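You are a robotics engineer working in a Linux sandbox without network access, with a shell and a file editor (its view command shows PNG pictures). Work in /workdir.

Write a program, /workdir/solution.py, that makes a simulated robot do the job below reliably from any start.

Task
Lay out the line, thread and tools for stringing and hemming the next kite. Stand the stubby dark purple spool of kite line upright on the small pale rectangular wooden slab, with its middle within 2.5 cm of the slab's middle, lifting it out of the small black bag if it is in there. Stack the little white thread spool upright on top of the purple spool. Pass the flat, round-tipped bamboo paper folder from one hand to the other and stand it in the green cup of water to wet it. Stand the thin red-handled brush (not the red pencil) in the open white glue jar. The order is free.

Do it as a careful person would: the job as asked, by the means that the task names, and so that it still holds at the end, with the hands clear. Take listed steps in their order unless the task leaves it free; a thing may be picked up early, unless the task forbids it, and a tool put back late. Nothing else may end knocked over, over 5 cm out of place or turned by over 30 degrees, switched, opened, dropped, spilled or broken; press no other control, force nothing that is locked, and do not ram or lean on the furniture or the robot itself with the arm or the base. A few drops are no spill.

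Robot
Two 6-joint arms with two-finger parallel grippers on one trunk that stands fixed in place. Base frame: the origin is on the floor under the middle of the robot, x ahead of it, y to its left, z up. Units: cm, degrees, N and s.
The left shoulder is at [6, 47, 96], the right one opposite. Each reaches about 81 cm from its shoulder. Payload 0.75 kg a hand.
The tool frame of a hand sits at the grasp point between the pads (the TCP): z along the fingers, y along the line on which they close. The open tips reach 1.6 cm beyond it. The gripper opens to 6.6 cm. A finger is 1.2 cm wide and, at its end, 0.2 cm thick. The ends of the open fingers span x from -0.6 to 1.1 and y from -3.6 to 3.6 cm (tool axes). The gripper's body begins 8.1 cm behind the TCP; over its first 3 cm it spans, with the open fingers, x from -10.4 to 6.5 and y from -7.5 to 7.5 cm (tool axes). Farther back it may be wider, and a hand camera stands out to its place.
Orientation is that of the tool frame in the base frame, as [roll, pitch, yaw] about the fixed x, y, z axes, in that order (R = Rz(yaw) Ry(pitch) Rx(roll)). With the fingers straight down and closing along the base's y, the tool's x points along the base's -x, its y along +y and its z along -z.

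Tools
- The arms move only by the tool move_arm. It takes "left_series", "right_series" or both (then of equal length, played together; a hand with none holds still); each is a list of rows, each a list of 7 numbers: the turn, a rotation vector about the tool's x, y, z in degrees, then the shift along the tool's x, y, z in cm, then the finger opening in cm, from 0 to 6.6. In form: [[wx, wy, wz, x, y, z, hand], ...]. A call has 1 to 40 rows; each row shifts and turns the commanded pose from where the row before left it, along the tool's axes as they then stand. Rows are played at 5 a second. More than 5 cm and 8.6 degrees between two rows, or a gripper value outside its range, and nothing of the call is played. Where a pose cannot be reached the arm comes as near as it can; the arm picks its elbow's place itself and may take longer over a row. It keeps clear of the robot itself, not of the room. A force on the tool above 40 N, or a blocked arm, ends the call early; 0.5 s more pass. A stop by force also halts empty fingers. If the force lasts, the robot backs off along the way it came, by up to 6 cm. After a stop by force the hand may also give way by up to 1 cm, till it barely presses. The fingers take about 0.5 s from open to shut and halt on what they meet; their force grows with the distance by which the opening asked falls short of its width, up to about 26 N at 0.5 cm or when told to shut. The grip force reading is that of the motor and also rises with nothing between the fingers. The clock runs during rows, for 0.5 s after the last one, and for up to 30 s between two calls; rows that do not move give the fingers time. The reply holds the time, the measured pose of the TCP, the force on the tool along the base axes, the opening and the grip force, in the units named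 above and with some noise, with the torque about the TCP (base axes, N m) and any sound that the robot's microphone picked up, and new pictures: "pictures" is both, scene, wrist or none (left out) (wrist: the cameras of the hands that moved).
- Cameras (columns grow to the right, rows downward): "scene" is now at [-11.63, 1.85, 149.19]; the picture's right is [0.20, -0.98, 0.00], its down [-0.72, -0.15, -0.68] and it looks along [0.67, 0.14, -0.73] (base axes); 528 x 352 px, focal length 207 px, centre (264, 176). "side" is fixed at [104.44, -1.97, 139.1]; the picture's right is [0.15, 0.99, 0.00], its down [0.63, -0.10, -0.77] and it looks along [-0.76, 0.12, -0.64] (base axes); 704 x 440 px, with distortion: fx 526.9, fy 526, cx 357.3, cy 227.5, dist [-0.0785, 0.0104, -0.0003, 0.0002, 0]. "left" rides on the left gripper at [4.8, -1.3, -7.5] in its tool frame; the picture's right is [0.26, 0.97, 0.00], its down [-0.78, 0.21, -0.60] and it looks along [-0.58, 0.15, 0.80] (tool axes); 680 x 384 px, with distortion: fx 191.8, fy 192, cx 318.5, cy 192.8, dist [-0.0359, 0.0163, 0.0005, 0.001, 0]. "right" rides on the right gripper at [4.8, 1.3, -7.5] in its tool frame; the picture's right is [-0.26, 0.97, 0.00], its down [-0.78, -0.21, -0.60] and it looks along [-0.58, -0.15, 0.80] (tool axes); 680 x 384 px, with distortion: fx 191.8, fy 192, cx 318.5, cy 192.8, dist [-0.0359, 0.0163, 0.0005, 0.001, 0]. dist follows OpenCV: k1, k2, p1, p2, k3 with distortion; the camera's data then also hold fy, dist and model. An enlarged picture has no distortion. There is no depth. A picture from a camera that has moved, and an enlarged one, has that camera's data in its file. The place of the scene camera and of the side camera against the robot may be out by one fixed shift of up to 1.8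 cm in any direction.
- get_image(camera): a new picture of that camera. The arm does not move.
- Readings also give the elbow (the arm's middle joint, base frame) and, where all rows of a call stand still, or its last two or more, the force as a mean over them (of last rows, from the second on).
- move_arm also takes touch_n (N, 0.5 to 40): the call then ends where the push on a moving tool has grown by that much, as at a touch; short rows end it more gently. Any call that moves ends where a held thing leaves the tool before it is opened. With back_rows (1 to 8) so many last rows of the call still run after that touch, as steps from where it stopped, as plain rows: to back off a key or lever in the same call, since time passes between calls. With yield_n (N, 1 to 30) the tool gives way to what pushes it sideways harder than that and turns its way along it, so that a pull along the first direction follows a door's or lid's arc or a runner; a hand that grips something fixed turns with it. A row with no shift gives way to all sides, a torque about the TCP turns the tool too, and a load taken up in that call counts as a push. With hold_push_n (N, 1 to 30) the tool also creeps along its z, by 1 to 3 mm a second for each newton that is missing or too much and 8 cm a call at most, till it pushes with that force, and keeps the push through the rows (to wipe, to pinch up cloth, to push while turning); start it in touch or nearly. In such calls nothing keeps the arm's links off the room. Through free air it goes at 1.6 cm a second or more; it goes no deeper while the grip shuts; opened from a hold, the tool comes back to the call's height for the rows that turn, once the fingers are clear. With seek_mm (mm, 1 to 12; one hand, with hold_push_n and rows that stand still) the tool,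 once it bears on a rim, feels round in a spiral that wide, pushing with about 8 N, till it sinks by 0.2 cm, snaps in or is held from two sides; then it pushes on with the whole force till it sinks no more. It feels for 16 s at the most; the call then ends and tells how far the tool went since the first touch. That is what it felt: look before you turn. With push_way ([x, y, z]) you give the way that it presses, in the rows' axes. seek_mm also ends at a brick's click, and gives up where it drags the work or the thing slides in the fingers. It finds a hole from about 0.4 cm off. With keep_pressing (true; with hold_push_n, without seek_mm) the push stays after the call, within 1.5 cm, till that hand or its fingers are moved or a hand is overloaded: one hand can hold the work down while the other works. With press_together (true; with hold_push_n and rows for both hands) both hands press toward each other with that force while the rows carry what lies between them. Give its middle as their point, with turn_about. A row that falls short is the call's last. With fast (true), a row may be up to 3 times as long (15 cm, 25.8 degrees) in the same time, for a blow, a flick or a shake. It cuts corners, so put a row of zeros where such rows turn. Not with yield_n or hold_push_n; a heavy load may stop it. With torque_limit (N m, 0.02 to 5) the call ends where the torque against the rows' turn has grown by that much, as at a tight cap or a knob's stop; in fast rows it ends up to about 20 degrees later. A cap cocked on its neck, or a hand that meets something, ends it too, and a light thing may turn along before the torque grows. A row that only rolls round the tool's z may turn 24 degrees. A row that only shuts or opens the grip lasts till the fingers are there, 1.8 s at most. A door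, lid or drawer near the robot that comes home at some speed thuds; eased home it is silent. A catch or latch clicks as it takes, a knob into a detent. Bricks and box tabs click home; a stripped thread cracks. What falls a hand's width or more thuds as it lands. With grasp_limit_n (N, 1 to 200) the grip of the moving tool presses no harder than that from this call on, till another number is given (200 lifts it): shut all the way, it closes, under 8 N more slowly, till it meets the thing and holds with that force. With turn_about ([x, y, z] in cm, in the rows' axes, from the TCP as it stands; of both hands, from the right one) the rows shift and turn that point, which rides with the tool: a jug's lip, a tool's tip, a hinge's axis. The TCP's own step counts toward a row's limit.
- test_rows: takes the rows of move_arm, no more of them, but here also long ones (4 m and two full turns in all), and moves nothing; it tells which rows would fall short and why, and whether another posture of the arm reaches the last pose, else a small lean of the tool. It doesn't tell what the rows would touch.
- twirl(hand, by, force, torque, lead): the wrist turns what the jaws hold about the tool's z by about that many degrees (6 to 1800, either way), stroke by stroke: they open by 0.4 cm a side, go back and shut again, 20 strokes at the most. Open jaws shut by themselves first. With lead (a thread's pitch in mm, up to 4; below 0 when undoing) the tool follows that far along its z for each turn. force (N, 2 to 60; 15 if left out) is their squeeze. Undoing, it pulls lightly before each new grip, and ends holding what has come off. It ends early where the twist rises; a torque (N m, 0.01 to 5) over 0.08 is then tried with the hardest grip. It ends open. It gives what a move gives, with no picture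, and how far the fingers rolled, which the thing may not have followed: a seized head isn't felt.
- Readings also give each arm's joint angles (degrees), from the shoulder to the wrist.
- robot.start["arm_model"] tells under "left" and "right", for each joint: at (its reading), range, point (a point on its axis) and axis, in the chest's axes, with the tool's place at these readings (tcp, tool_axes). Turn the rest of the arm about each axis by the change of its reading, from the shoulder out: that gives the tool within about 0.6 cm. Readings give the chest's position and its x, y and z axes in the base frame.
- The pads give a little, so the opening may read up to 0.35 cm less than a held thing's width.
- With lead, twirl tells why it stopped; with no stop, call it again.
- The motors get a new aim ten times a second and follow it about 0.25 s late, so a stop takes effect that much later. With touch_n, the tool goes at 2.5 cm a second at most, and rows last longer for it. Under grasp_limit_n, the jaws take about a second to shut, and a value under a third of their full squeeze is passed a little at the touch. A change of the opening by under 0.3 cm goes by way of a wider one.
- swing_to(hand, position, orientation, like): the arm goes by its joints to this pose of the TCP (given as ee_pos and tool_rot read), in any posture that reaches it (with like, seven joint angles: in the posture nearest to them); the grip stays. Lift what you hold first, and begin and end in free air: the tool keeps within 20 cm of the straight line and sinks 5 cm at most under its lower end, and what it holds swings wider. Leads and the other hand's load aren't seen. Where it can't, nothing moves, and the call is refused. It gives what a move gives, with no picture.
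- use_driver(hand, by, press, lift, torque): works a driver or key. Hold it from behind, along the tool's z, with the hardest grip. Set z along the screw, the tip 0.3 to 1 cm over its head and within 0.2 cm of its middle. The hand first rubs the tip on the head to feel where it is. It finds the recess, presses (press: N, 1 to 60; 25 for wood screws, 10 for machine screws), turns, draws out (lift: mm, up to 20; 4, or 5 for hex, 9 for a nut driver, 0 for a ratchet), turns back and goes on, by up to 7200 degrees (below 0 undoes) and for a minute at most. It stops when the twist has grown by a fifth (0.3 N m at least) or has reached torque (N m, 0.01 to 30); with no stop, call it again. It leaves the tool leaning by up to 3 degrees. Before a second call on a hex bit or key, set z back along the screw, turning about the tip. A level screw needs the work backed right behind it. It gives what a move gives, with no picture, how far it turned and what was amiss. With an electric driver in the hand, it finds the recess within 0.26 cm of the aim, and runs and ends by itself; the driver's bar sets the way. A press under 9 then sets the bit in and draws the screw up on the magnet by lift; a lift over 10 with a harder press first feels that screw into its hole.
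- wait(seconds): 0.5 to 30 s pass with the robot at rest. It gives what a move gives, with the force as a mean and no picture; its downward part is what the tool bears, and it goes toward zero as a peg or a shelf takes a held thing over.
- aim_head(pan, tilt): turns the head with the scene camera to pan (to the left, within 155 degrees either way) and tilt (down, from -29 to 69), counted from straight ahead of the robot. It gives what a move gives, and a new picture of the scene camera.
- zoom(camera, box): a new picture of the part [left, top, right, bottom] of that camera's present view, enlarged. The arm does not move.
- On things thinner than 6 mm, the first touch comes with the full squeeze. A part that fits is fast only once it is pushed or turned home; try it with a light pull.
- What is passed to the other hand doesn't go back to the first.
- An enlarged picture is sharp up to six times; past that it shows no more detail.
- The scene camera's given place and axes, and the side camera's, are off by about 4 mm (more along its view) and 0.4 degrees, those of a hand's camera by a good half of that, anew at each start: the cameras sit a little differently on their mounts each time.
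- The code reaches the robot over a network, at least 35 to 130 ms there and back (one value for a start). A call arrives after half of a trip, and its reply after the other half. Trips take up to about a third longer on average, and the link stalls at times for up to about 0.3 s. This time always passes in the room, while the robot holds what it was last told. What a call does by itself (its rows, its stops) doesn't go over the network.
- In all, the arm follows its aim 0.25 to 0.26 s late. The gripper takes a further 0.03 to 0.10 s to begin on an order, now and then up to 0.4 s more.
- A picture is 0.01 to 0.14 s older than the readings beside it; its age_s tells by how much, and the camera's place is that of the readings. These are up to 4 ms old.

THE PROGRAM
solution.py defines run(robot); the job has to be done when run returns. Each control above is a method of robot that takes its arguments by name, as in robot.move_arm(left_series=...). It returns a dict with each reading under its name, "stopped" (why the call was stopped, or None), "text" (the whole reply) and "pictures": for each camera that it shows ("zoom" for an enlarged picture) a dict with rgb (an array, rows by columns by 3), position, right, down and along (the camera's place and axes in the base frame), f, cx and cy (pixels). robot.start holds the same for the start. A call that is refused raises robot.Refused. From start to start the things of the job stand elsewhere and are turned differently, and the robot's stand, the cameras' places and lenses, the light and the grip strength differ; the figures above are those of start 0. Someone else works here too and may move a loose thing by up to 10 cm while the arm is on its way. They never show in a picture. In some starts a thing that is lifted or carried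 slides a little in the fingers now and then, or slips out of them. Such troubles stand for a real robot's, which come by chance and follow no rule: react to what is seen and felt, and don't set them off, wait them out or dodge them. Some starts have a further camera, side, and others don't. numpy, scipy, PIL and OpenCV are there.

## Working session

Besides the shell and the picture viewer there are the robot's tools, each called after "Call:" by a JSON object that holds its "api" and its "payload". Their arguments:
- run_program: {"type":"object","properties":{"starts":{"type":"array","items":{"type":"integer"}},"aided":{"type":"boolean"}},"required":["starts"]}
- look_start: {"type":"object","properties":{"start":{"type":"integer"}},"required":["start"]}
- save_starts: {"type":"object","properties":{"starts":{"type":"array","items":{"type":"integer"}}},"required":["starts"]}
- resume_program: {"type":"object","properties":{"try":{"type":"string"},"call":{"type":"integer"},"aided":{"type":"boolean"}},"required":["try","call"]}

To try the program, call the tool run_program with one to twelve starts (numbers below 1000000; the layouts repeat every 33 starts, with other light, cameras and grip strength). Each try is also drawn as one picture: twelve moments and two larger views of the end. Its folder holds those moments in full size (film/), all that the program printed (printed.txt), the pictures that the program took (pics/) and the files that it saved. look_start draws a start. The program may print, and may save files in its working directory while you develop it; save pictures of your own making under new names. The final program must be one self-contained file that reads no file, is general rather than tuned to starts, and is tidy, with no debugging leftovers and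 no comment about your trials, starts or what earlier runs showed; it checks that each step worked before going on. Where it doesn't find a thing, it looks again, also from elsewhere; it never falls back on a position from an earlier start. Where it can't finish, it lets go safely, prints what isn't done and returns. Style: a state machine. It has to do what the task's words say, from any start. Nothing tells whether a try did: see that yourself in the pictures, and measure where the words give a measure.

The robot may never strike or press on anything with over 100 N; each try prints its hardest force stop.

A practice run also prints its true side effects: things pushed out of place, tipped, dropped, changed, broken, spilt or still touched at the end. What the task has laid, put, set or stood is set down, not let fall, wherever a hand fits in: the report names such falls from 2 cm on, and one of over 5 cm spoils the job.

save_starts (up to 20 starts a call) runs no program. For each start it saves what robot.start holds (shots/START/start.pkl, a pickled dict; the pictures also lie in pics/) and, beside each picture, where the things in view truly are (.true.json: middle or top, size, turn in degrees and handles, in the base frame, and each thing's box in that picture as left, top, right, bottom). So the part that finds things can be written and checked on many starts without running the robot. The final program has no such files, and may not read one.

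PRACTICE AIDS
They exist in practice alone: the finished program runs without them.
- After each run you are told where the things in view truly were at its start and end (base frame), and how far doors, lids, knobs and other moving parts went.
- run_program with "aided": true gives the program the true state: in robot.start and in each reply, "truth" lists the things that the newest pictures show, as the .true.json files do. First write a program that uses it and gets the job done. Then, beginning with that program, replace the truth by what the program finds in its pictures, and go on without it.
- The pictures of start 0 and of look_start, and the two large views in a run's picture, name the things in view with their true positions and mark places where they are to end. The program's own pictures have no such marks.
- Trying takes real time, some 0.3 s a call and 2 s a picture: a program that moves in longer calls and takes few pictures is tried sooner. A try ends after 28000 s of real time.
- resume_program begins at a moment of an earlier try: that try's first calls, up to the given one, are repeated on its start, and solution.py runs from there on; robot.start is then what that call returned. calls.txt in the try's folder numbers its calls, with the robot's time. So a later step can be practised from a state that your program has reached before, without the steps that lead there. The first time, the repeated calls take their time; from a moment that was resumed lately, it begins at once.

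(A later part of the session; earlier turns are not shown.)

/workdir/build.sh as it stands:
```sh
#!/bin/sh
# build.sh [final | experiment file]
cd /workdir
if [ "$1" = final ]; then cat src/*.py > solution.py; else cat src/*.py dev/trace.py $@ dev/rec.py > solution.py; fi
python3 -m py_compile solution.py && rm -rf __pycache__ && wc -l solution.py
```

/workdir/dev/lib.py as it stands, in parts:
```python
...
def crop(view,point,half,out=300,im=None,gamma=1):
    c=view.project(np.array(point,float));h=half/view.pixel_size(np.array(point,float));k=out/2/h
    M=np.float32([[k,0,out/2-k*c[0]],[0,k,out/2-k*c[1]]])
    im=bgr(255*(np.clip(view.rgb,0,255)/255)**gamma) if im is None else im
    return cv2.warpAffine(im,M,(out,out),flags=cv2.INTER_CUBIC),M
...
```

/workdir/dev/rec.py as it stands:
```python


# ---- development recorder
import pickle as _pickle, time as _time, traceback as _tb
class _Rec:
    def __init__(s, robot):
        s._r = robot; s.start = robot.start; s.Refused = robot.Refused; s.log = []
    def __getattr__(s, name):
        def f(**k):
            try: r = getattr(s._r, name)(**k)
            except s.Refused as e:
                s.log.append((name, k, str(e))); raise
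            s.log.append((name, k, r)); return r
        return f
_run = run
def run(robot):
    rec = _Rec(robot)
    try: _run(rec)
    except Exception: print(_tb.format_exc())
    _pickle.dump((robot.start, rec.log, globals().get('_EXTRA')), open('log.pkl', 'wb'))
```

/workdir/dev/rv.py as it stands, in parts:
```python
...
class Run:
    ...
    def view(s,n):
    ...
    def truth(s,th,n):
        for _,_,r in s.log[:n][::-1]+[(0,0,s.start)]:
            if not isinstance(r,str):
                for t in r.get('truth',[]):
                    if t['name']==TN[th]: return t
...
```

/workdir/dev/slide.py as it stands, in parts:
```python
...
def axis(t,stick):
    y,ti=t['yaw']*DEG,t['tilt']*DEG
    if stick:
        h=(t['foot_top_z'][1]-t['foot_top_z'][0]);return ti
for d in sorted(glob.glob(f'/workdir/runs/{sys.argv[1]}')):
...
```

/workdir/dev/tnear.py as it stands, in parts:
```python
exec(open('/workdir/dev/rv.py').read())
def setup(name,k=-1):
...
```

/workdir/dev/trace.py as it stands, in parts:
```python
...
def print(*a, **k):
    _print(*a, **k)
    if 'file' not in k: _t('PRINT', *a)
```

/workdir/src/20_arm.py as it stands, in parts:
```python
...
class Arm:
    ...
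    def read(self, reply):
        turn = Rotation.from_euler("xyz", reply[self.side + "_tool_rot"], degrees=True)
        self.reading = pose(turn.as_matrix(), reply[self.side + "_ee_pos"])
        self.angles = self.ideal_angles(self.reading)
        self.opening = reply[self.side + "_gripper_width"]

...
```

Call:
{"api": "run_program", "payload": {"starts": [439,406,472,505,421], "aided": true}}

```text
start 439: the program ran to its end; ended at 135 s after 89 calls; force stops 0; side effects: none; picture: runs/036_start439/film.png
truly, at the start (base frame, cm): line spool middle [47.0, -22.6, 73.8], turned 80.0 degrees; dye sample board middle [40.7, -4.7, 72.2], turned 80.0 degrees; thread spool middle [26.4, -5.6, 73.9], turned 169.0 degrees; bamboo paper folder middle [37.1, -28.4, 72.1], turned 179.0 degrees; rinse cup middle [44.3, 18.3, 76.1], turned 13.0 degrees; glue brush middle [28.0, 15.3, 72.1], turned -116.0 degrees; glue jar middle [52.5, 7.6, 76.4], turned -16.0 degrees; paper offcut middle [54.0, -8.7, 72.0], its own corners [[51.8, -4.8, 71.8], [52.8, -10.0, 72.2], [55.7, -13.0, 71.8], [54.9, -2.6, 71.8]], 100% lying open; paper offcut middle [57.2, -5.3, 71.9], its own corners [[55.0, -2.3, 71.8], [51.9, -4.5, 71.8], [60.8, -8.6, 71.8], [60.5, -5.3, 71.8]], 100% lying open; paper offcut middle [60.2, -2.0, 71.9], its own corners [[58.2, -0.7, 72.3], [58.5, -4.4, 71.9], [61.7, -5.5, 71.8], [61.8, 0.5, 71.8]], 100% lying open; small open bag middle [53.0, -23.3, 73.7]; paper offcut middle [53.5, -15.8, 72.0], its own corners [[49.9, -14.4, 71.8], [51.0, -17.0, 71.8], [54.4, -17.3, 72.1], [56.8, -14.5, 71.8]], 100% lying open; paper offcut middle [57.3, -13.5, 72.0], its own corners [[55.2, -12.7, 71.9], [55.7, -13.7, 71.9], [59.5,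 -14.9, 71.8], [58.1, -12.8, 71.8]], 100% lying open
truly, at the end (base frame, cm): line spool middle [40.7, -4.8, 74.7], turned -162.0 degrees; dye sample board middle [40.7, -4.7, 72.2], turned 80.0 degrees; thread spool middle [26.4, -5.6, 73.9], turned 169.0 degrees; bamboo paper folder middle [30.7, -24.0, 72.1], turned 179.0 degrees; rinse cup middle [44.3, 18.3, 76.1], turned 13.0 degrees; glue brush middle [28.0, 15.3, 72.1], turned -116.0 degrees; glue jar middle [52.5, 7.6, 76.4], turned -16.0 degrees
gap -0.1 off [-6.50  0.70] true [-6.00  0.70]; unbag; unsnag; gap 2.4 off [-8.00 -0.50] true [-7.60 -1.00]; unbag; All done.
purple [0.0, -0.1, 2.5] t0 bag [0.2, 1.8, -0.1] tries [2] 0

start 406: the program ran to its end; ended at 152 s after 98 calls; force stops 0; side effects: none; picture: runs/036_start406/film.png
truly, at the start (base frame, cm): line spool middle [47.0, -22.6, 73.8], turned 80.0 degrees; dye sample board middle [40.7, -4.7, 72.2], turned 80.0 degrees; thread spool middle [26.4, -5.6, 73.9], turned 169.0 degrees; bamboo paper folder middle [37.1, -28.4, 72.1], turned 179.0 degrees; rinse cup middle [44.3, 18.3, 76.1], turned 13.0 degrees; glue brush middle [28.0, 15.3, 72.1], turned -116.0 degrees; glue jar middle [52.5, 7.6, 76.4], turned -16.0 degrees; small open bag middle [52.9, -23.4, 73.7]; paper offcut middle [54.0, -8.7, 72.0], its own corners [[51.8, -4.8, 71.8], [52.8, -10.0, 72.2], [55.7, -13.0, 71.8], [54.9, -2.6, 71.8]], 100% lying open; paper offcut middle [57.2, -5.3, 71.9], its own corners [[55.0, -2.3, 71.8], [51.9, -4.6, 71.8], [60.8, -8.6, 71.8], [60.5, -5.3, 71.8]], 100% lying open; paper offcut middle [53.5, -15.8, 72.0], its own corners [[49.9, -14.4, 71.8], [51.0, -17.0, 71.8], [54.4, -17.3, 72.1], [56.8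, -14.5, 71.8]], 100% lying open; paper offcut middle [60.2, -2.0, 71.9], its own corners [[58.2, -0.7, 72.3], [58.5, -4.4, 71.9], [61.7, -5.5, 71.8], [61.8, 0.4, 71.8]], 100% lying open; paper offcut middle [57.3, -13.5, 72.0], its own corners [[55.2, -12.7, 71.9], [55.7, -13.7, 71.9], [59.5, -15.0, 71.8], [58.1, -12.8, 71.8]], 100% lying open; paper offcut middle [59.7, -11.4, 72.0], its own corners [[59.2, -8.9, 71.8], [58.3, -13.0, 71.8], [60.8, -12.3, 72.0], [60.9, -10.3, 71.8]], 100% lying open
truly, at the end (base frame, cm): line spool middle [40.8, -4.7, 74.7], turned -125.0 degrees; dye sample board middle [40.7, -4.7, 72.2], turned 80.0 degrees; thread spool middle [26.4, -5.6, 73.9], turned 169.0 degrees; bamboo paper folder middle [37.1, -28.4, 72.1], turned 179.0 degrees; rinse cup middle [44.3, 18.3, 76.1], turned 13.0 degrees; glue brush middle [28.0, 15.3, 72.1], turned -116.0 degrees; glue jar middle [52.5, 7.6, 76.4], turned -16.0 degrees
gap -0.1 off [-6.60  0.90] true [-5.90  0.80]; unbag; unsnag; gap 3.2 off [-9.50 -2.70] true [-8.50 -2.40]; return_bag; All done.
purple [0.1, 0.0, 2.5] t0 bag [-1.0, -1.8, -0.5] tries [2] 1

start 472: the program ran to its end; ended at 89 s after 59 calls; force stops 0; side effects: none; picture: runs/036_start472/film.png
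truly, at the start (base frame, cm): line spool middle [47.0, -22.6, 73.8], turned 80.0 degrees; dye sample board middle [40.7, -4.7, 72.2], turned 80.0 degrees; thread spool middle [26.4, -5.6, 73.9], turned 169.0 degrees; bamboo paper folder middle [37.1, -28.4, 72.1], turned 179.0 degrees; rinse cup middle [44.3, 18.3, 76.1], turned 13.0 degrees; glue brush middle [28.0, 15.3, 72.1], turned -116.0 degrees; glue jar middle [52.5, 7.6, 76.4], turned -16.0 degrees; small open bag middle [52.9, -23.4, 73.7]; paper offcut middle [53.5, -15.8, 72.0], its own corners [[49.9, -14.4, 71.8], [51.0, -17.0, 71.8], [54.4, -17.3, 72.1], [56.8, -14.5, 71.8]], 100% lying open; paper offcut middle [54.0, -8.7, 72.0], its own corners [[51.8, -4.8, 71.8], [52.8, -10.0, 72.2], [55.7, -13.0, 71.8], [54.9, -2.6, 71.8]], 100% lying open; paper offcut middle [57.3, -13.5, 72.0], its own corners [[55.2, -12.7, 71.9], [55.7, -13.7, 71.9], [59.5, -15.0, 71.8], [58.1, -12.8, 71.8]], 100% lying open
truly, at the end (base frame, cm): line spool middle [40.5, -4.5, 74.7], turned -76.0 degrees; dye sample board middle [40.7, -4.7, 72.2], turned 80.0 degrees; thread spool middle [26.4, -5.6, 73.9], turned 169.0 degrees; bamboo paper folder middle [37.1, -28.4, 72.1], turned 179.0 degrees; rinse cup middle [44.3, 18.3, 76.1], turned 13.0 degrees; glue brush middle [28.0, 15.3, 72.1], turned -116.0 degrees; glue jar middle [52.5, 7.6, 76.4], turned -16.0 degrees
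gap 0.1 off [-6.60  0.80] true [-5.90  0.80]; unbag; All done.
purple [-0.2, 0.2, 2.5] t0 bag [-1.7, 1.2, 0.0] tries [1] 0

start 505: the program ran to its end; ended at 88 s after 57 calls; force stops 0; side effects: none; picture: runs/036_start505/film.png
truly, at the start (base frame, cm): line spool middle [47.0, -22.6, 73.8], turned 80.0 degrees; dye sample board middle [40.7, -4.7, 72.2], turned 80.0 degrees; thread spool middle [26.4, -5.6, 73.9], turned 169.0 degrees; bamboo paper folder middle [37.1, -28.4, 72.1], turned 179.0 degrees; rinse cup middle [44.3, 18.3, 76.1], turned 13.0 degrees; glue brush middle [28.0, 15.3, 72.1], turned -116.0 degrees; glue jar middle [52.5, 7.6, 76.4], turned -16.0 degrees; paper offcut middle [54.0, -8.7, 72.0], its own corners [[51.8, -4.8, 71.8], [52.8, -10.0, 72.2], [55.7, -13.0, 71.8], [54.9, -2.6, 71.8]], 100% lying open; paper offcut middle [57.2, -5.3, 71.9], its own corners [[55.0, -2.3, 71.8], [51.9, -4.6, 71.8], [60.8, -8.6, 71.8], [60.5, -5.3, 71.8]], 100% lying open; paper offcut middle [60.2, -2.0, 71.9], its own corners [[58.2, -0.7, 72.3], [58.5, -4.4, 71.9], [61.7, -5.5, 71.8], [61.8, 0.4, 71.8]], 100% lying open; small open bag middle [52.9, -23.3, 73.7]; paper offcut middle [53.5, -15.8, 72.0], its own corners [[49.9, -14.4, 71.8], [51.0, -17.0, 71.8], [54.4, -17.3, 72.1], [56.8, -14.5, 71.8]], 100% lying open; paper offcut middle [57.3, -13.5, 72.0], its own corners [[55.2, -12.7, 71.9], [55.7, -13.7, 71.9], [59.5, -15.0, 71.8], [58.1, -12.8, 71.8]], 100% lying open; paper offcut middle [59.7, -11.4, 72.0], its own corners [[59.2, -8.9, 71.8], [58.3, -13.0, 71.8], [60.8, -12.3, 72.0], [60.9, -10.3, 71.8]], 100% lying open
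truly, at the end (base frame, cm): line spool middle [40.7, -4.6, 74.7], turned -69.0 degrees; dye sample board middle [40.7, -4.7, 72.2], turned 80.0 degrees; thread spool middle [26.4, -5.6, 73.9], turned 169.0 degrees; bamboo paper folder middle [37.1, -28.4, 72.1], turned 179.0 degrees; rinse cup middle [44.3, 18.3, 76.1], turned 13.0 degrees; glue brush middle [28.0, 15.3, 72.1], turned -116.0 degrees; glue jar middle [52.5, 7.6, 76.4], turned -16.0 degrees
gap 0.1 off [-6.60  0.80] true [-5.90  0.70]; unbag; All done.
purple [0.0, 0.1, 2.5] t0 bag [0.3, 0.7, 0.0] tries [1] 0

start 421: the program ran to its end; ended at 171 s after 120 calls; force stops 0; side effects: black bag was pushed out of place; picture: runs/036_start421/film.png
truly, at the start (base frame, cm): line spool middle [52.1, -29.1, 73.8], turned -119.0 degrees; dye sample board middle [38.4, -3.7, 72.2], turned -178.0 degrees; thread spool middle [26.1, -7.0, 73.9], turned -82.0 degrees; bamboo paper folder middle [28.0, -21.0, 72.1], turned -93.0 degrees; rinse cup middle [32.7, 32.2, 76.1], turned 26.0 degrees; glue brush middle [27.4, 10.6, 72.1], turned -67.0 degrees; glue jar middle [55.3, 25.3, 76.4], turned -158.0 degrees; paper offcut middle [53.5, -15.8, 72.0], its own corners [[49.9, -14.4, 71.8], [51.0, -17.0, 71.8], [54.4, -17.3, 72.1], [56.8, -14.5, 71.8]], 100% lying open; paper offcut middle [54.0, -8.7, 72.0], its own corners [[51.8, -4.8, 71.8], [52.8, -10.0, 72.2], [55.7, -13.0, 71.8], [54.9, -2.6, 71.8]], 100% lying open; small open bag middle [55.8, -23.1, 73.7]; paper offcut middle [57.3, -13.5, 72.0], its own corners [[55.2, -12.7, 71.9], [55.7, -13.7, 71.9], [59.5, -15.0, 71.8], [58.1, -12.8, 71.8]], 100% lying open; paper offcut middle [57.2, -5.3, 71.9], its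 own corners [[55.0, -2.3, 71.8], [51.9, -4.6, 71.8], [60.8, -8.6, 71.8], [60.5, -5.3, 71.8]], 100% lying open; paper offcut middle [59.7, -11.4, 72.0], its own corners [[59.2, -8.9, 71.8], [58.3, -13.0, 71.8], [60.8, -12.3, 72.0], [60.9, -10.3, 71.8]], 100% lying open; paper offcut middle [60.2, -2.0, 71.9], its own corners [[58.2, -0.7, 72.3], [58.5, -4.4, 71.9], [61.7, -5.5, 71.8], [61.8, 0.4, 71.8]], 100% lying open
truly, at the end (base frame, cm): line spool middle [38.6, -3.7, 74.7], turned -91.0 degrees; dye sample board middle [38.4, -3.7, 72.2], turned -178.0 degrees; thread spool middle [26.1, -7.0, 73.9], turned -82.0 degrees; bamboo paper folder middle [28.0, -21.0, 72.1], turned -93.0 degrees; rinse cup middle [32.7, 32.2, 76.1], turned 26.0 degrees; glue brush middle [27.4, 10.6, 72.1], turned -67.0 degrees; glue jar middle [55.3, 25.3, 76.4], turned -158.0 degrees
gap 1.6 off [-4.40 -6.50] true [-3.70 -6.00]; unbag; unsnag; gap 1.2 off [-3.90 -6.40] true [-3.20 -6.00]; unbag; unsnag; gap 0.8 off [-3.90 -5.90] true [-2.50 -5.90]; unbag; All done.
purple [0.2, 0.0, 2.5] t0 bag [-1.1, 0.1, -2.5] tries [3] 0
```

```bash
cd /workdir && ./build.sh final
```

```text
1712 solution.py
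```

```bash
cd /workdir && for s in 406 421; do echo "#### $s"; awk '$1>=24' runs/036_start$s/trace.txt | grep -E "== (PI|UN|PL|RET)|  bag|BAG|plan.*right|stirred|poke" | sed -E 's/ err \[[^]]*\] slack [0-9]+//; s/ cpu.*//; s/HELD \[[^]]*\]//; s/cant -?[0-9]+ //; s/0([] ])/\1/g; s/ +/ /g; s/move right [0-9]//' | cut -c1-120; done; cat > /tmp/sq.py <<'EOF'
exec(open('/workdir/dev/rv.py').read())
R=Run(sys.argv[1]);P=np.array(eval(sys.argv[2]),float);a,b=int(sys.argv[3]),int(sys.argv[4]);ims=[]
for n in sorted(R.vinfo):
    v=R.view(n)
    if a<=n<=b and v.cam=='scene':
        im,_=crop(v,P,12,210,gamma=.7);cv2.putText(im,str(n),(3,14),0,.5,(0,255,255),1);ims.append(im)
ims+=[ims[0]*0]*(-len(ims)%6)
cv2.imwrite('/tmp/sq.png',np.vstack([np.hstack(ims[i:i+6]) for i in range(0,len(ims),6)]))
EOF
python /tmp/sq.py 036_start421 54,-25,76 15 120
```

```text
#### 406
 24 plan purple spool right 3.34 tilt head hold 2.5
 24 == PICK purple spool right
 31  [ 48.05 -22.83 76.3] tilt head BAG [-0.7 -0.7 0.1]
 32 == UNBAG purple spool right
 33  [ 48.06 -22.87 82.74] tilt head - 0/1 BAG [-1.2 1.9 3.3]
 35  [ 48.06 -19.37 83.24] tilt head - 1/1 BAG [-1.5 6.4 3.9]
 36 stirred True 16.16 [-1.5 6.4 3.9]
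 37  [ 48.06 -22.87 83.24] tilt head - 0/1 BAG [-1.6 3.0 3.4]
 38 stirred True 12.16 [-1.6 3.0 3.4]
 39  [ 48.06 -22.87 76.24] tilt head - 0/1 BAG [-0.3 2.2 -0.1]
 41  [ 48.02 -22.92 83.13] tilt head -1 BAG [ 0.0 2.3 -0.2]
 41 == UNSNAG purple spool right
 43 poke right 0.29 tilt head -94
 45  [ 46.76 -23.46 74.92] tilt head -94 BAG [1.1 2.5 0.0]
 47  [ 46.8 -23.57 81.95] tilt head -94 BAG [ 1.6 2.8 -0.2]
 54 bag [ 56.3 -20.45 74.3] [1.86 3.26 0.0]
 54 plan purple spool right 0.95 tilt head 15 hold 0.8
 54 == PICK purple spool right
 65 == PLACE purple spool right
 81 bag [ 56.4 -20.44 74.3] [1.96 3.27 0.0]
 81 == RETURN_BAG purple spool right
 81 poke left inf 
 81 poke right 0.41 tilt head -121
 84  [ 54.7 -23.27 74.2] tilt head -121 BAG [ 1.5 2.3 -0.6]
 85  [ 52.23 -27.39 74.2] tilt head -121 BAG [-1.0 -1.9 -0.5]
 93 bag [ 52.85 -24.74 74.3] [-1.59 -1.03 0.0]
#### 421
 24 plan purple spool right 1.91 tilt 8 head 6 hold 1.9
 24 == PICK purple spool right
 33 == UNBAG purple spool right
 34  [ 50.57 -28.86 82.28] tilt 8 head 6 1/ BAG [-0.7 0.1 2.8]
 36  [ 50.57 -25.36 82.78] tilt 8 head 6 0/ BAG [-0.7 3.5 3.5]
 37 stirred True 38.4 [-0.7 3.5 3.5]
 38  [ 50.57 -28.86 82.78] tilt 8 head 6 0/ BAG [-0.6 0.1 3.4]
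 39 stirred True 35.68 [-0.6 0.1 3.4]
 4  [ 50.57 -28.86 75.78] tilt 8 head 6 0/ BAG [-0.4 0.2 0.0]
 42 == UNSNAG purple spool right
 44 poke right 0.3 tilt head 148
 46  [ 50.42 -28.85 75.05] tilt head 148 BAG [-0.8 -0.2 0.1]
 48  [ 50.38 -28.92 82.11] tilt head 148 BAG [-0.5 -0.2 0.0]
 55 bag [ 54.19 -22.9 74.3] [-0.6 -0.43 0.0]
 55 plan purple spool right 2.73 tilt head -75 hold 2.2
 55 == PICK purple spool right
 64 == UNBAG purple spool right
 65  [ 50.51 -29.49 82.59] tilt head -75 1/1 BAG [-1.4 0.0 3.3]
 67  [ 50.51 -25.99 83.09] tilt head -75 0/ BAG [-1.2 3.4 4.1]
 68 stirred True 46.56 [-1.2 3.4 4.1]
 69  [ 50.51 -29.49 83.09] tilt head -75 0/ BAG [-1.3 0.0 4.0]
 7 stirred True 38.88 [-1.3 0.0 4.0]
 71  [ 50.51 -29.49 76.09] tilt head -75 0/ BAG [-1.1 -0.2 -2.7]
 73  [ 50.58 -29.55 83.22] tilt head -76 BAG [-1.2 0.0 -2.4]
 73 == UNSNAG purple spool right
 75 poke right 0.29 tilt head 146
 86 bag [ 54.19 -22.9 74.3] [-0.6 -0.43 0.0]
 86 plan purple spool right 3.14 tilt 8 head 15 hold 2.6
 86 == PICK purple spool right
 95 == UNBAG purple spool right
 99 stirred False 0. [-1.1 0.1 -2.5]
 99 == PLACE purple spool right
115 bag [ 54.19 -22.9 74.3] [-0.6 -0.43 0.0]
```

View /tmp/sq.png

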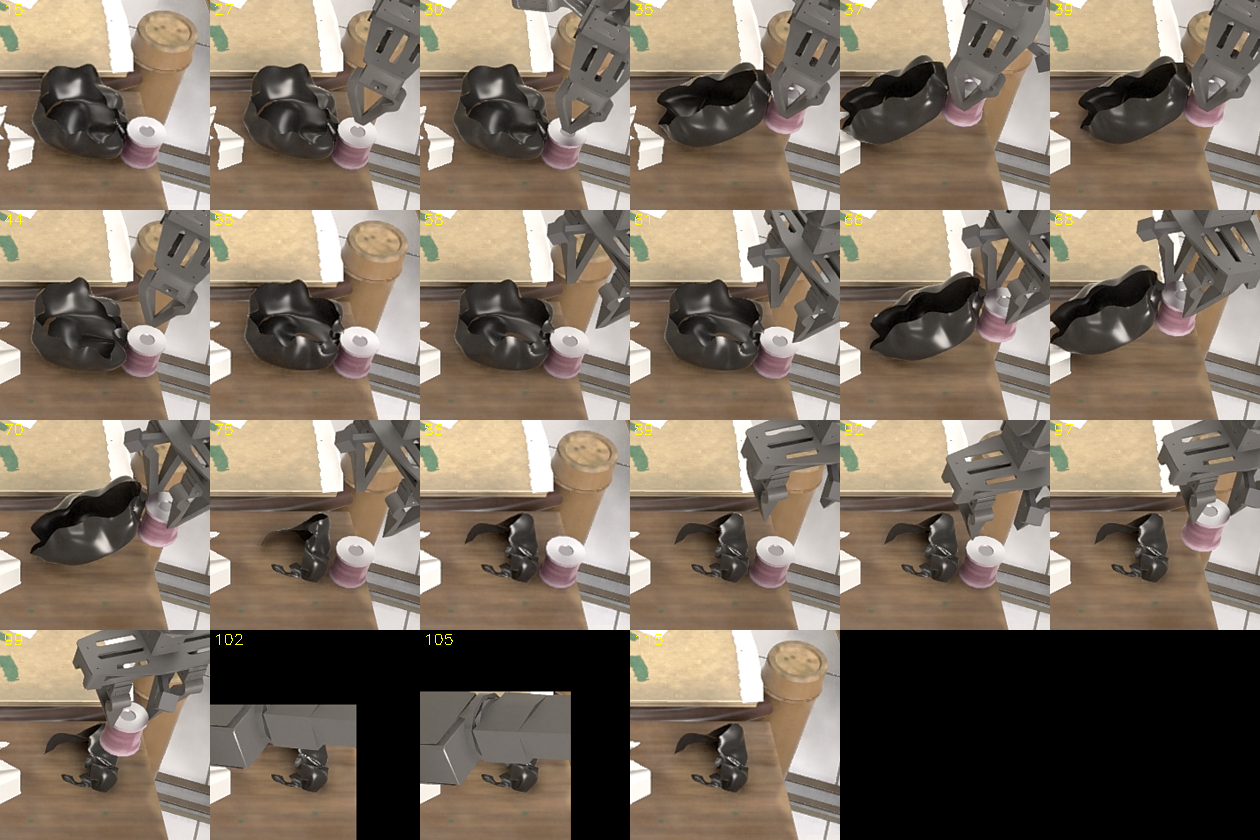

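```bash
cd /workdir && cat > /tmp/sq2.py <<'EOF'
exec(open('/workdir/dev/rv.py').read())
R=Run('036_start421');ims=[]
for n,P in ((15,(52,-27,74.5)),(35,(52,-27,81)),(55,(52,-27,74.5)),(70,(52,-27.5,81)),(26,(52,-27,74.5)),(29,(52,-27,74.5)),(43,(52,-27,74.5)),(60,(52,-27,74.5))):
    im,_=crop(R.view(n),np.array(P,float),5,280,gamma=.55);cv2.putText(im,str(n),(3,14),0,.5,(0,255,255),1);ims.append(im)
cv2.imwrite('/tmp/sq.png',np.vstack([np.hstack(ims[:4]),np.hstack(ims[4:])]))
for n in (24,34,36,38,40,46,48,65,67,69,71,73): print(n,R.truth('bag',n)['foot_top_z'],R.truth('bag',n)['size'],R.truth('purple',n)['centre'])
EOF
python /tmp/sq2.py
```

```text
  File "/tmp/sq2.py", line 6, in <module>
    for n in (24,34,36,38,40,46,48,65,67,69,71,73): print(n,R.truth('bag',n)['foot_top_z'],R.truth('bag',n)['size'],R.truth('purple',n)['centre'])
                                                            ~~~~~~~~~~~~~~~~^^^^^^^^^^^^^^
KeyError: 'foot_top_z'
```

View /tmp/sq.png

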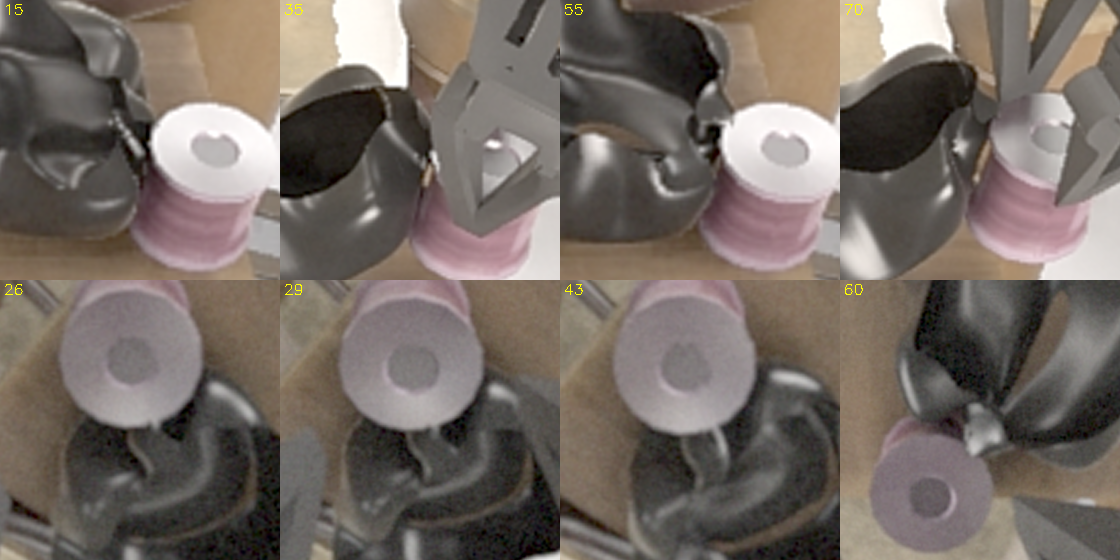

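```bash
cd /workdir && ls && ls src keep dev && wc -l src/*.py solution.py && cat build.sh
```

```text
build.sh
dev
keep
pics
runs
shots
solution.py
src
start0
dev:
ds
ds.py
exp_bag.py
exp_data.py
exp_drop.py
exp_gap.py
exp_resume.py
exp_rim.py
exp_swivel.py
exp_touch.py
kin.py
lib.py
mkcharts.py
mont.py
quiet.py
rec.py
reg.py
rv.py
scores.py
show.py
slide.py
sub.py
summ.py
summ.txt
t1.py
t2.py
t3.py
t4.py
t5.py
t6.py
t7.py
t8.py
tfalse.py
tfind.py
tlean.py
tnear.py
tplan.py
trace.py
trefit.py
tsurvey.py
tswivel.py
vis.py

keep:
final_020.py
final_030.py
src_012
src_019
src_020
src_030

src:
10_geometry.py
20_arm.py
30_view.py
40_rig.py
50_things.py
60_plan.py
70_job.py
   122 src/10_geometry.py
   159 src/20_arm.py
   277 src/30_view.py
   166 src/40_rig.py
   364 src/50_things.py
   209 src/60_plan.py
   415 src/70_job.py
  1712 solution.py
  3424 total
#!/bin/sh
# build.sh [final | experiment file]
cd /workdir
if [ "$1" = final ]; then cat src/*.py > solution.py; else cat src/*.py dev/trace.py $@ dev/rec.py > solution.py; fi
python3 -m py_compile solution.py && rm -rf __pycache__ && wc -l solution.py
```

```bash
cd /workdir && cat src/70_job.py
```

```text
# ---------------------------------------------------------------- the job

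class State(Enum):
    START = auto()
    SURVEY = auto()
    SEARCH = auto()
    CHOOSE = auto()
    PICK = auto()
    UNBAG = auto()
    UNSNAG = auto()
    RETURN_BAG = auto()
    HAND_OVER = auto()
    PLACE = auto()
    SET_ASIDE = auto()
    RECOVER = auto()
    FINISH = auto()


@dataclass
class Step:
    """One thing that is to stand on or in another."""

    thing: Thing
    target: Thing
    wording: str
    holds: tuple  # where along its axis it may be held for that, the best place first
    tries: int = 0

    def holds_good(self):
        thing, target = self.thing, self.target
        if not (thing.seen and target.seen and thing.stands):
            return False
        off = thing.place - target.top
        if thing.is_stick:
            return length(np.cross(thing.place - target.place, thing.pose[:3, 2])) < 2.5 and off[2] < 2
        return length(off[:2]) < min(2, target.half[0] / 2) and abs(off[2] - thing.half[2]) < 0.7


def centred(grip):
    """A thing's pose in the tool frame, once the fingers have pushed its axis into their middle."""
    axis = grip[:3, 2]
    return pose(rot(np.cross(axis, unit(axis * [1, 0, 1]))) @ grip[:3, :3], grip[:3, 3] * [1, 0, 1])


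class Worker:
    """The state machine. Each state is a method of the same name that returns the next state."""

    MOST_TRIES, MOST_NEW_PLANS, MOST_SETBACKS, MOST_STATES = 6, 5, 14, 200
    PARK = {"left": pose(hand_turn(-75 * DEG, 20 * DEG), [38, 42, 100]),
            "right": pose(hand_turn(70 * DEG, 20 * DEG), [42, -37, 100])}
    LOOKOUTS = {"left": pose(hand_turn([-110 * DEG, 0], [0, -5 * DEG]), [[46, 24, 96], [40, 12, 95]]),
                "right": pose(hand_turn([0, 60 * DEG], [-5 * DEG, 5 * DEG]), [[38, -8, 94], [54, -18, 94]])}

    def __init__(self, robot):
        self.rig = Rig(robot)
        self.arms = list(self.rig.arms.values())
        self.bench = bench = Bench(self.rig)
        self.planner = Planner(bench)
        self.steps = [Step(bench.brush, bench.jar, "standing the brush in the glue jar", (4, 2.5, 5.5, 7)),
                      Step(bench.folder, bench.cup, "passing the paper folder and standing it in the cup", (5, 4, 6)),
                      Step(bench.purple, bench.slab, "standing the purple spool on the slab", (0.5,)),
                      Step(bench.white, bench.purple, "stacking the white spool on the purple one", (0.5,))]
        self.step = self.arm = self.grasp = self.carry = None  # the step in hand, and how it is to go
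        self.grip = None  # the pose of the held thing in the tool frame of self.arm
        self.giver = None  # the arm that has passed the folder on
        self.searched = False
        self.new_plans = self.setbacks = self.bag_pushes = 0

    def work(self):
        state = State.START
        for _ in range(self.MOST_STATES):
            try:
                state = getattr(self, state.name.lower())()
            except Setback as setback:
                print(f"Setback: {setback}")
                self.setbacks += 1
                state = State.RECOVER if self.setbacks < self.MOST_SETBACKS else State.FINISH
            if state is State.FINISH:
                break
        self.finish()

    # ---- states

    def start(self):
        """Clears the view, maps the table and lets each hand find itself on that map."""
        rig, slab = self.rig, self.bench.slab
        for arm in self.arms:
            rig.swing(arm, self.PARK[arm.side])
        view = rig.map_table()
        if self.bench.locate(slab, [view]):
            sight = view.pose[:3, 3] - slab.place
            _, by_size = slab.fit([view], slab.pose, [0.1, 0.1, 3, 0, 0, 0], pose(np.c_[X, Y, sight / sight[2]]), 0.1)
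            rig.lower_head(view, by_size[2, 3] - slab.place[2] + 0.2)
        for arm in self.arms:
            rig.find_mount(arm)
        self.survey()
        return State.SEARCH

    def survey(self):
        """Finds everything afresh, with the hands out of the way."""
        for arm in self.arms:
            self.park(arm)
        hands = [self.rig.hand_view(arm) for arm in self.arms]
        views = [self.rig.scene_view(), *hands]
        for thing in self.bench.things:
            thing.seen = self.bench.locate(thing, views)
        spools = [thing for thing in (self.bench.purple, self.bench.white) if thing.seen]
        self.bench.bag.locate(views, [apply(thing.pose, thing.corners) for thing in spools])
        self.searched, self.new_plans = False, 0
        return State.CHOOSE

    def search(self):
        """Looks down on the table from several places, for whatever has not been seen."""
        self.searched = True
        for arm in self.arms:
            for lookout in self.LOOKOUTS[arm.side]:
                self.go(arm, lookout, OPEN)
                view = self.rig.hand_view(arm)
                for thing in self.bench.things:
                    thing.seen = thing.seen or self.bench.locate(thing, [view], margin=0.1)
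        return State.CHOOSE

    def choose(self):
        """Takes up the first open step for which there is a way."""
        steps = [step for step in self.open_steps() if step.tries < self.MOST_TRIES]
        if not self.searched and not all(step.thing.seen and step.target.seen for step in steps):
            return State.SEARCH
        waiting = [step.thing for step in self.open_steps()]
        steps = [step for step in steps if step.thing.seen and step.target.seen and step.target not in waiting]
        for options in (self.direct_options, self.detour_options):
            for step in steps:
                grasp, arm, carry = min(options(step), key=lambda option: option[0].cost)
                if grasp:
                    self.step, self.arm, self.grasp, self.carry = step, arm, grasp.pose, carry
                    return State.PICK
        return State.RETURN_BAG if self.bench.bag.astray() and self.bag_pushes < 3 else State.FINISH

    def pick(self):
        """Comes down on the thing in stages, looking at each, then grips and lifts it."""
        rig, arm, thing, bag = self.rig, self.arm, self.step.thing, self.bench.bag
        planned, opening = thing.pose, self.planner.pick_opening(thing)
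        tips = apply(self.grasp, hand_parts(opening)[0])[:, 2].min()

        def above(height):
            veer = about(Z, np.cross(planned[:3, 2], thing.pose[:3, 2])[2])
            return pose(veer, [*thing.place[:2], planned[2, 3] + height]) @ shifted(self.grasp, -planned[:3, 3])

        def over_top(gap):
            return above(np.clip(apply(thing.pose, thing.corners)[:, 2].max() + gap - tips, 0, HOVER - 1))

        self.go(arm, above(HOVER), self.planner.hover_opening(thing, above(HOVER)))
        if self.look(arm, thing):
            return State.CHOOSE
        rig.move(arm, [over_top(2.5 if bag.touches(thing) else 1.2)], 8, opening)
        if self.look(arm, thing):
            return State.CHOOSE
        self.step.tries += 1
        gap = 0.3
        if bag.holds(thing):  # fingers that spread over the spool's top push the bag's wall aside
            rig.grip(arm, 1.5)
            rig.move(arm, [over_top(0.55)], 4)
            rig.settle(arm, over_top(0.55))
            rig.grip(arm, 2.5, 3.5, opening)
            gap = 1.1 if self.look(arm, thing) else 0.55
        rig.move(arm, [over_top(gap), over_top(-1.2)], 4, touching=thing.is_stick)
        if (arm.pose - over_top(-1.2))[2, 3] > 0.6:
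            rig.move(arm, [shifted(arm.pose, 3 * Z)], 6)
            raise Setback(f"a finger could not get down beside the {thing.name}")
        if not np.allclose(over_top(-1.2), above(0)):
            rig.move(arm, [above(0)], 4)
        rig.settle(arm, above(0), 0.25)
        rig.grip(arm, 0, 0)
        if not max(EMPTY, thing.width - 0.9) < arm.opening < 2 * thing.half[1] + 0.4:
            raise Setback(f"the fingers missed the {thing.name}")
        self.grip = centred(inv(arm.pose) @ thing.pose)
        if bag.touches(thing):
            return State.UNBAG
        rig.move(arm, [shifted(arm.pose, 3 * Z)], 6)
        return self.carry

    def unbag(self):
        """Lifts the spool over the bag's rim and sways it. If the bag sways too, it sets it back."""
        rig, arm, thing, bag = self.rig, self.arm, self.step.thing, self.bench.bag
        start, charts = arm.pose, []
        for way in (6.5 * Z, 7 * Z + 3.5 * Y, 7 * Z):
            rig.move(arm, [shifted(start, way)], 4)
            view = rig.scene_view(bag.place, tiles=1, focal=1000)
            charts.append(bag.chart([view], [apply(arm.pose @ self.grip, thing.corners)]))
            if len(charts) > 1 and not bag.stirred(*charts[-2:]):
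                return self.carry
        rig.move(arm, [start], 4, touching=True)
        self.let_go(arm)
        self.planner.snagged.append(start[:3, 1])
        return State.UNSNAG

    def unsnag(self):
        """Slides one open finger down between the spool and the bag, to part them."""
        rig, arm, thing, bag = self.rig, self.arm, self.step.thing, self.bench.bag
        self.look(arm, thing)
        opening, across = thing.width + 1.2, bearing(thing.place - bag.place) + circle(180) + 90 * DEG
        poke = self.planner.poking(arm, thing.top - 2.5 * Z, across, opening, [6 * Z], thing)
        if poke:
            self.go(arm, shifted(poke.pose, 6 * Z), opening)
            rig.move(arm, [poke.pose], 3)
            self.let_go(arm)
        return State.SURVEY

    def return_bag(self):
        """Draws the bag back to where it was, with the fingertips inside its wall."""
        bag, opening = self.bench.bag, 2.0
        self.bag_pushes += 1
        ahead = unit(bag.home - bag.place)
        tips, way = bag.place + 3 * ahead + (0.8 - Bag.WAIST) * Z, bag.home - bag.place + ahead
        poke, arm = min([(self.planner.poking(arm, tips, bearing(ahead) + circle(90), opening, [6 * Z, way]), arm)
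                         for arm in self.arms], key=lambda option: option[0].cost)
        if poke:
            self.go(arm, shifted(poke.pose, 6 * Z), opening)
            self.rig.hand_view(arm)
            for stop in (0 * Z, way, way - ahead + 6 * Z):
                self.rig.move(arm, [shifted(poke.pose, stop)], 4)
        return State.SURVEY

    def hand_over(self):
        """Holds the folder out; the other hand takes its free end, and the first lets go."""
        rig, planner, giver, folder = self.rig, self.planner, self.arm, self.bench.folder
        taker = self.other(giver)
        self.look(giver)
        meeting = planner.placing(giver, folder, self.grip, planner.meetings(giver, taker))
        if not meeting or planner.room_between_hands(inv(self.grip)[None])[0] < 0.7:
            return State.SET_ASIDE
        self.go(giver, meeting.pose @ inv(self.grip))
        end = planner.END_GRIPS[planner.taking_effort(taker, meeting.pose @ planner.END_GRIPS).argmin()]

        def before_end(distance):
            return giver.pose @ self.grip @ end @ pose(place=-distance * Z)

        rig.move(taker, planner.way(taker, before_end(RETREAT + 6), OPEN) + [before_end(RETREAT)], opening=OPEN)
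        self.look(taker)
        rig.move(taker, [before_end(4.5)], 8, 4)
        self.look(taker)
        rig.move(taker, [before_end(3.8), before_end(0)], 5)
        rig.settle(taker, before_end(0), 0.2)
        rig.grip(taker, 1.5, 0, 0)
        if not 0.2 < taker.opening < 1.3:
            raise Setback("the other hand missed the paper folder")
        self.grip = inv(taker.pose) @ giver.pose @ self.grip
        self.arm, self.giver, self.carry = taker, giver, State.PLACE
        self.let_go(giver)
        return State.PLACE

    def place(self):
        """Brings the thing over its target, lowers it while the target stays put, and lets go."""
        rig, arm, thing, target = self.rig, self.arm, self.step.thing, self.step.target
        goal = self.planner.placing(arm, thing, self.grip, self.planner.goals(thing, target))
        if not goal:
            return State.SET_ASIDE
        planned = target.place

        def tool(share):
            return shifted(goal.pose, target.place - planned + share * goal.way) @ inv(self.grip)

        self.go(arm, tool(1))
        if self.look(arm, target):
            return State.PLACE
        rig.move(arm, [tool(0.85), tool(0.6 if thing.is_stick else 0.25)], 5)
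        if self.look(arm, refit=not thing.is_stick):
            rig.move(arm, [shifted(arm.pose, 0.5 * goal.way)], 8)
            return State.PLACE
        rig.move(arm, [tool(0)], 4 if thing.is_stick else 2.5, touching=True)
        self.let_go(arm)
        return State.SURVEY

    def set_aside(self):
        """Puts the held thing down on a free part of the table."""
        arm, thing = self.arm, self.step.thing
        spot = self.planner.placing(arm, thing, self.grip, self.planner.spare_places(arm, thing))
        tool = (spot.pose if spot else thing.pose) @ inv(self.grip)
        tool = shifted(tool, Z * max(0, TABLE - apply(tool, np.vstack(hand_parts(thing.width)))[:, 2].min()))
        self.go(arm, shifted(tool, 4 * Z))
        if self.look(arm):
            return self.carry
        self.rig.move(arm, [tool], 3, touching=True)
        self.let_go(arm)
        return State.SURVEY

    def recover(self):
        """Frees the empty hands, and carries on with what is still held."""
        if self.rig.table is None:
            return State.START
        if self.grip is not None:
            self.rig.grip(self.arm, 0, 0)
            if self.arm.opening < EMPTY:
                self.grip = None
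        for arm in sorted(self.arms, key=self.holds):
            if not self.holds(arm) and arm.jaws < OPEN:
                self.let_go(arm)
            elif not arm.aim_known:
                self.rig.move(arm, [shifted(arm.pose, 3 * Z)], 6)
            if not arm.aim_known:
                self.rig.swing(arm, arm.pose)
        if self.grip is None:
            return State.SURVEY
        self.step.tries += 1
        return self.carry if self.step.tries < self.MOST_TRIES else State.SET_ASIDE

    def finish(self):
        """Leaves the hands empty and clear, and says what is not done."""
        self.new_plans = self.MOST_NEW_PLANS
        try:
            if self.grip is not None and self.arm.opening > EMPTY:
                self.set_aside()
            for arm in self.arms:
                self.park(arm)
        except Setback as setback:
            print(f"Could not clear the hands: {setback}")
        for step in self.open_steps():
            print(f"Not done: {step.wording}")
        if not self.open_steps():
            print("All done.")

    # ---- what the states share

    def open_steps(self):
        return [step for step in self.steps
                if not step.holds_good() or step.thing is self.bench.folder and not self.giver]

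    def other(self, arm):
        return self.arms[1 - self.arms.index(arm)]

    def holds(self, arm):
        return arm is self.arm and self.grip is not None

    def arms_for(self, thing):
        """A folder that has been passed on stays with the second hand."""
        return [self.other(self.giver)] if thing is self.bench.folder and self.giver else self.arms

    def direct_options(self, step):
        """Ways to do a step in one go, each as (grasp, arm, the state after the pick)."""
        planner, thing, holds = self.planner, step.thing, step.holds
        if thing is self.bench.folder and not self.giver:
            taker, giver = sorted(self.arms, key=lambda arm: length(arm.shoulder - step.target.place))
            meetings = planner.meetings(giver, taker)
            return [(planner.picking(giver, thing, (-2, -1, -3, 0, -4, -5), meetings, True), giver, State.HAND_OVER)]
        if not thing.is_stick and not thing.stands:
            holds = (0,)
        elif self.bench.bag.touches(thing):  # the nearer the bag's wall, the shallower the grip
            holds = (np.clip(2.9 - abs(self.bench.bag.gap(thing.place) + 0.5), 0.2, 1.5),)
        goals = planner.goals(thing, step.target)
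        return [(planner.picking(arm, thing, holds, goals), arm, State.PLACE) for arm in self.arms_for(thing)]

    def detour_options(self, step):
        """Ways to lay a thing elsewhere, from where its step may be done."""
        planner, thing = self.planner, step.thing
        holds = (0, -2, 2, -3.5, 4, -5.5, 6, 7) if thing.is_stick else (0.5,)
        return [(planner.picking(arm, thing, holds, planner.spare_places(arm, thing)), arm, State.SET_ASIDE)
                for arm in self.arms_for(thing)]

    def park(self, arm):
        if length((arm.pose - self.PARK[arm.side])[:3, 3]) > 7 or arm.jaws < OPEN:
            self.rig.move(arm, self.planner.way(arm, self.PARK[arm.side], OPEN), opening=OPEN)

    def go(self, arm, target, opening=None):
        """Takes a hand to a pose by a clear way, once the other is parked."""
        self.park(self.other(arm))
        if self.holds(arm):
            self.rig.move(arm, self.planner.way(arm, target, arm.opening, self.step.thing, self.grip), 13)
        else:
            self.rig.move(arm, self.planner.way(arm, target, OPEN), opening=opening)

    def look(self, arm, needed=None, refit=True):
        """Looks from a hand and from the head; tells whether what has moved calls for a new plan."""
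        middle = arm.pose[:3, 3] if needed is None else (arm.pose[:3, 3] + needed.place) / 2
        hand = self.rig.hand_view(arm)
        views = [self.rig.scene_view(middle, tiles=1, focal=1000), hand]
        held = None if self.grip is None else self.step.thing
        if held and self.arm.opening < EMPTY:
            raise Setback(f"the {held.name} has slipped out")
        slid = bool(held and refit and self.refit_grip(views))
        moved = self.bench.review(views, needed, held) or slid
        self.new_plans += moved
        return moved and self.new_plans <= self.MOST_NEW_PLANS

    def refit_grip(self, views):
        """Sees how the held thing sits between the fingers; tells whether it has slid much."""
        thing, tool = self.step.thing, self.arm.pose
        before, pads = tool @ self.grip, tool @ pose(place=[PAD_MIDDLE, 0, 1])
        best = thing.fit(views, before, [0.2, 0.12, 0.2, 0.01, 0.015, 0.01], pads)
        drooping = np.sign(PAD_MIDDLE - self.grip[0, 3])  # its weight swings it away from the palm
        for swivel in (0, 20, -20, 40, -40, 60, 80, 100):
            guess = pads @ pose(about(Y, drooping * swivel * DEG)) @ inv(pads) @ before
            match, at = thing.fit(views, guess, [0.4, 0.15, 0.4, 0.02, 0.1, 0.02], pads, 0.3)
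            best = best_fit([best, (match - 0.12, at)])
            if best[0] > (0.45 if swivel else 0.3):
                break
        if best[0] < 0.25:
            return False
        slid = length(difference(best[1], before) * [1, 1, 1, 8, 8, 8]) > 1.5
        if slid and thing.is_stick:  # it may have run out lengthwise as well
            best = thing.fit(views, best[1], [0.1, 0.1, 1.5, 0.01, 0.01, 0.02], best[1])
        self.grip = inv(tool) @ best[1]
        return slid

    def let_go(self, arm):
        """Opens the fingers gently and draws the hand clear."""
        thing = self.step.thing
        if self.holds(arm):
            thing.pose, self.grip = arm.pose @ self.grip, None
        wide = max(arm.opening, self.planner.release_opening(thing))
        self.rig.grip(arm, min(arm.opening + 0.7, wide), wide)
        clear = shifted(arm.pose, self.planner.way_out(thing, arm.pose))
        self.rig.move(arm, [clear if arm.slack(clear) > 0 else shifted(arm.pose, RETREAT * Z)], 8)


def run(robot):
    Worker(robot).work()
```

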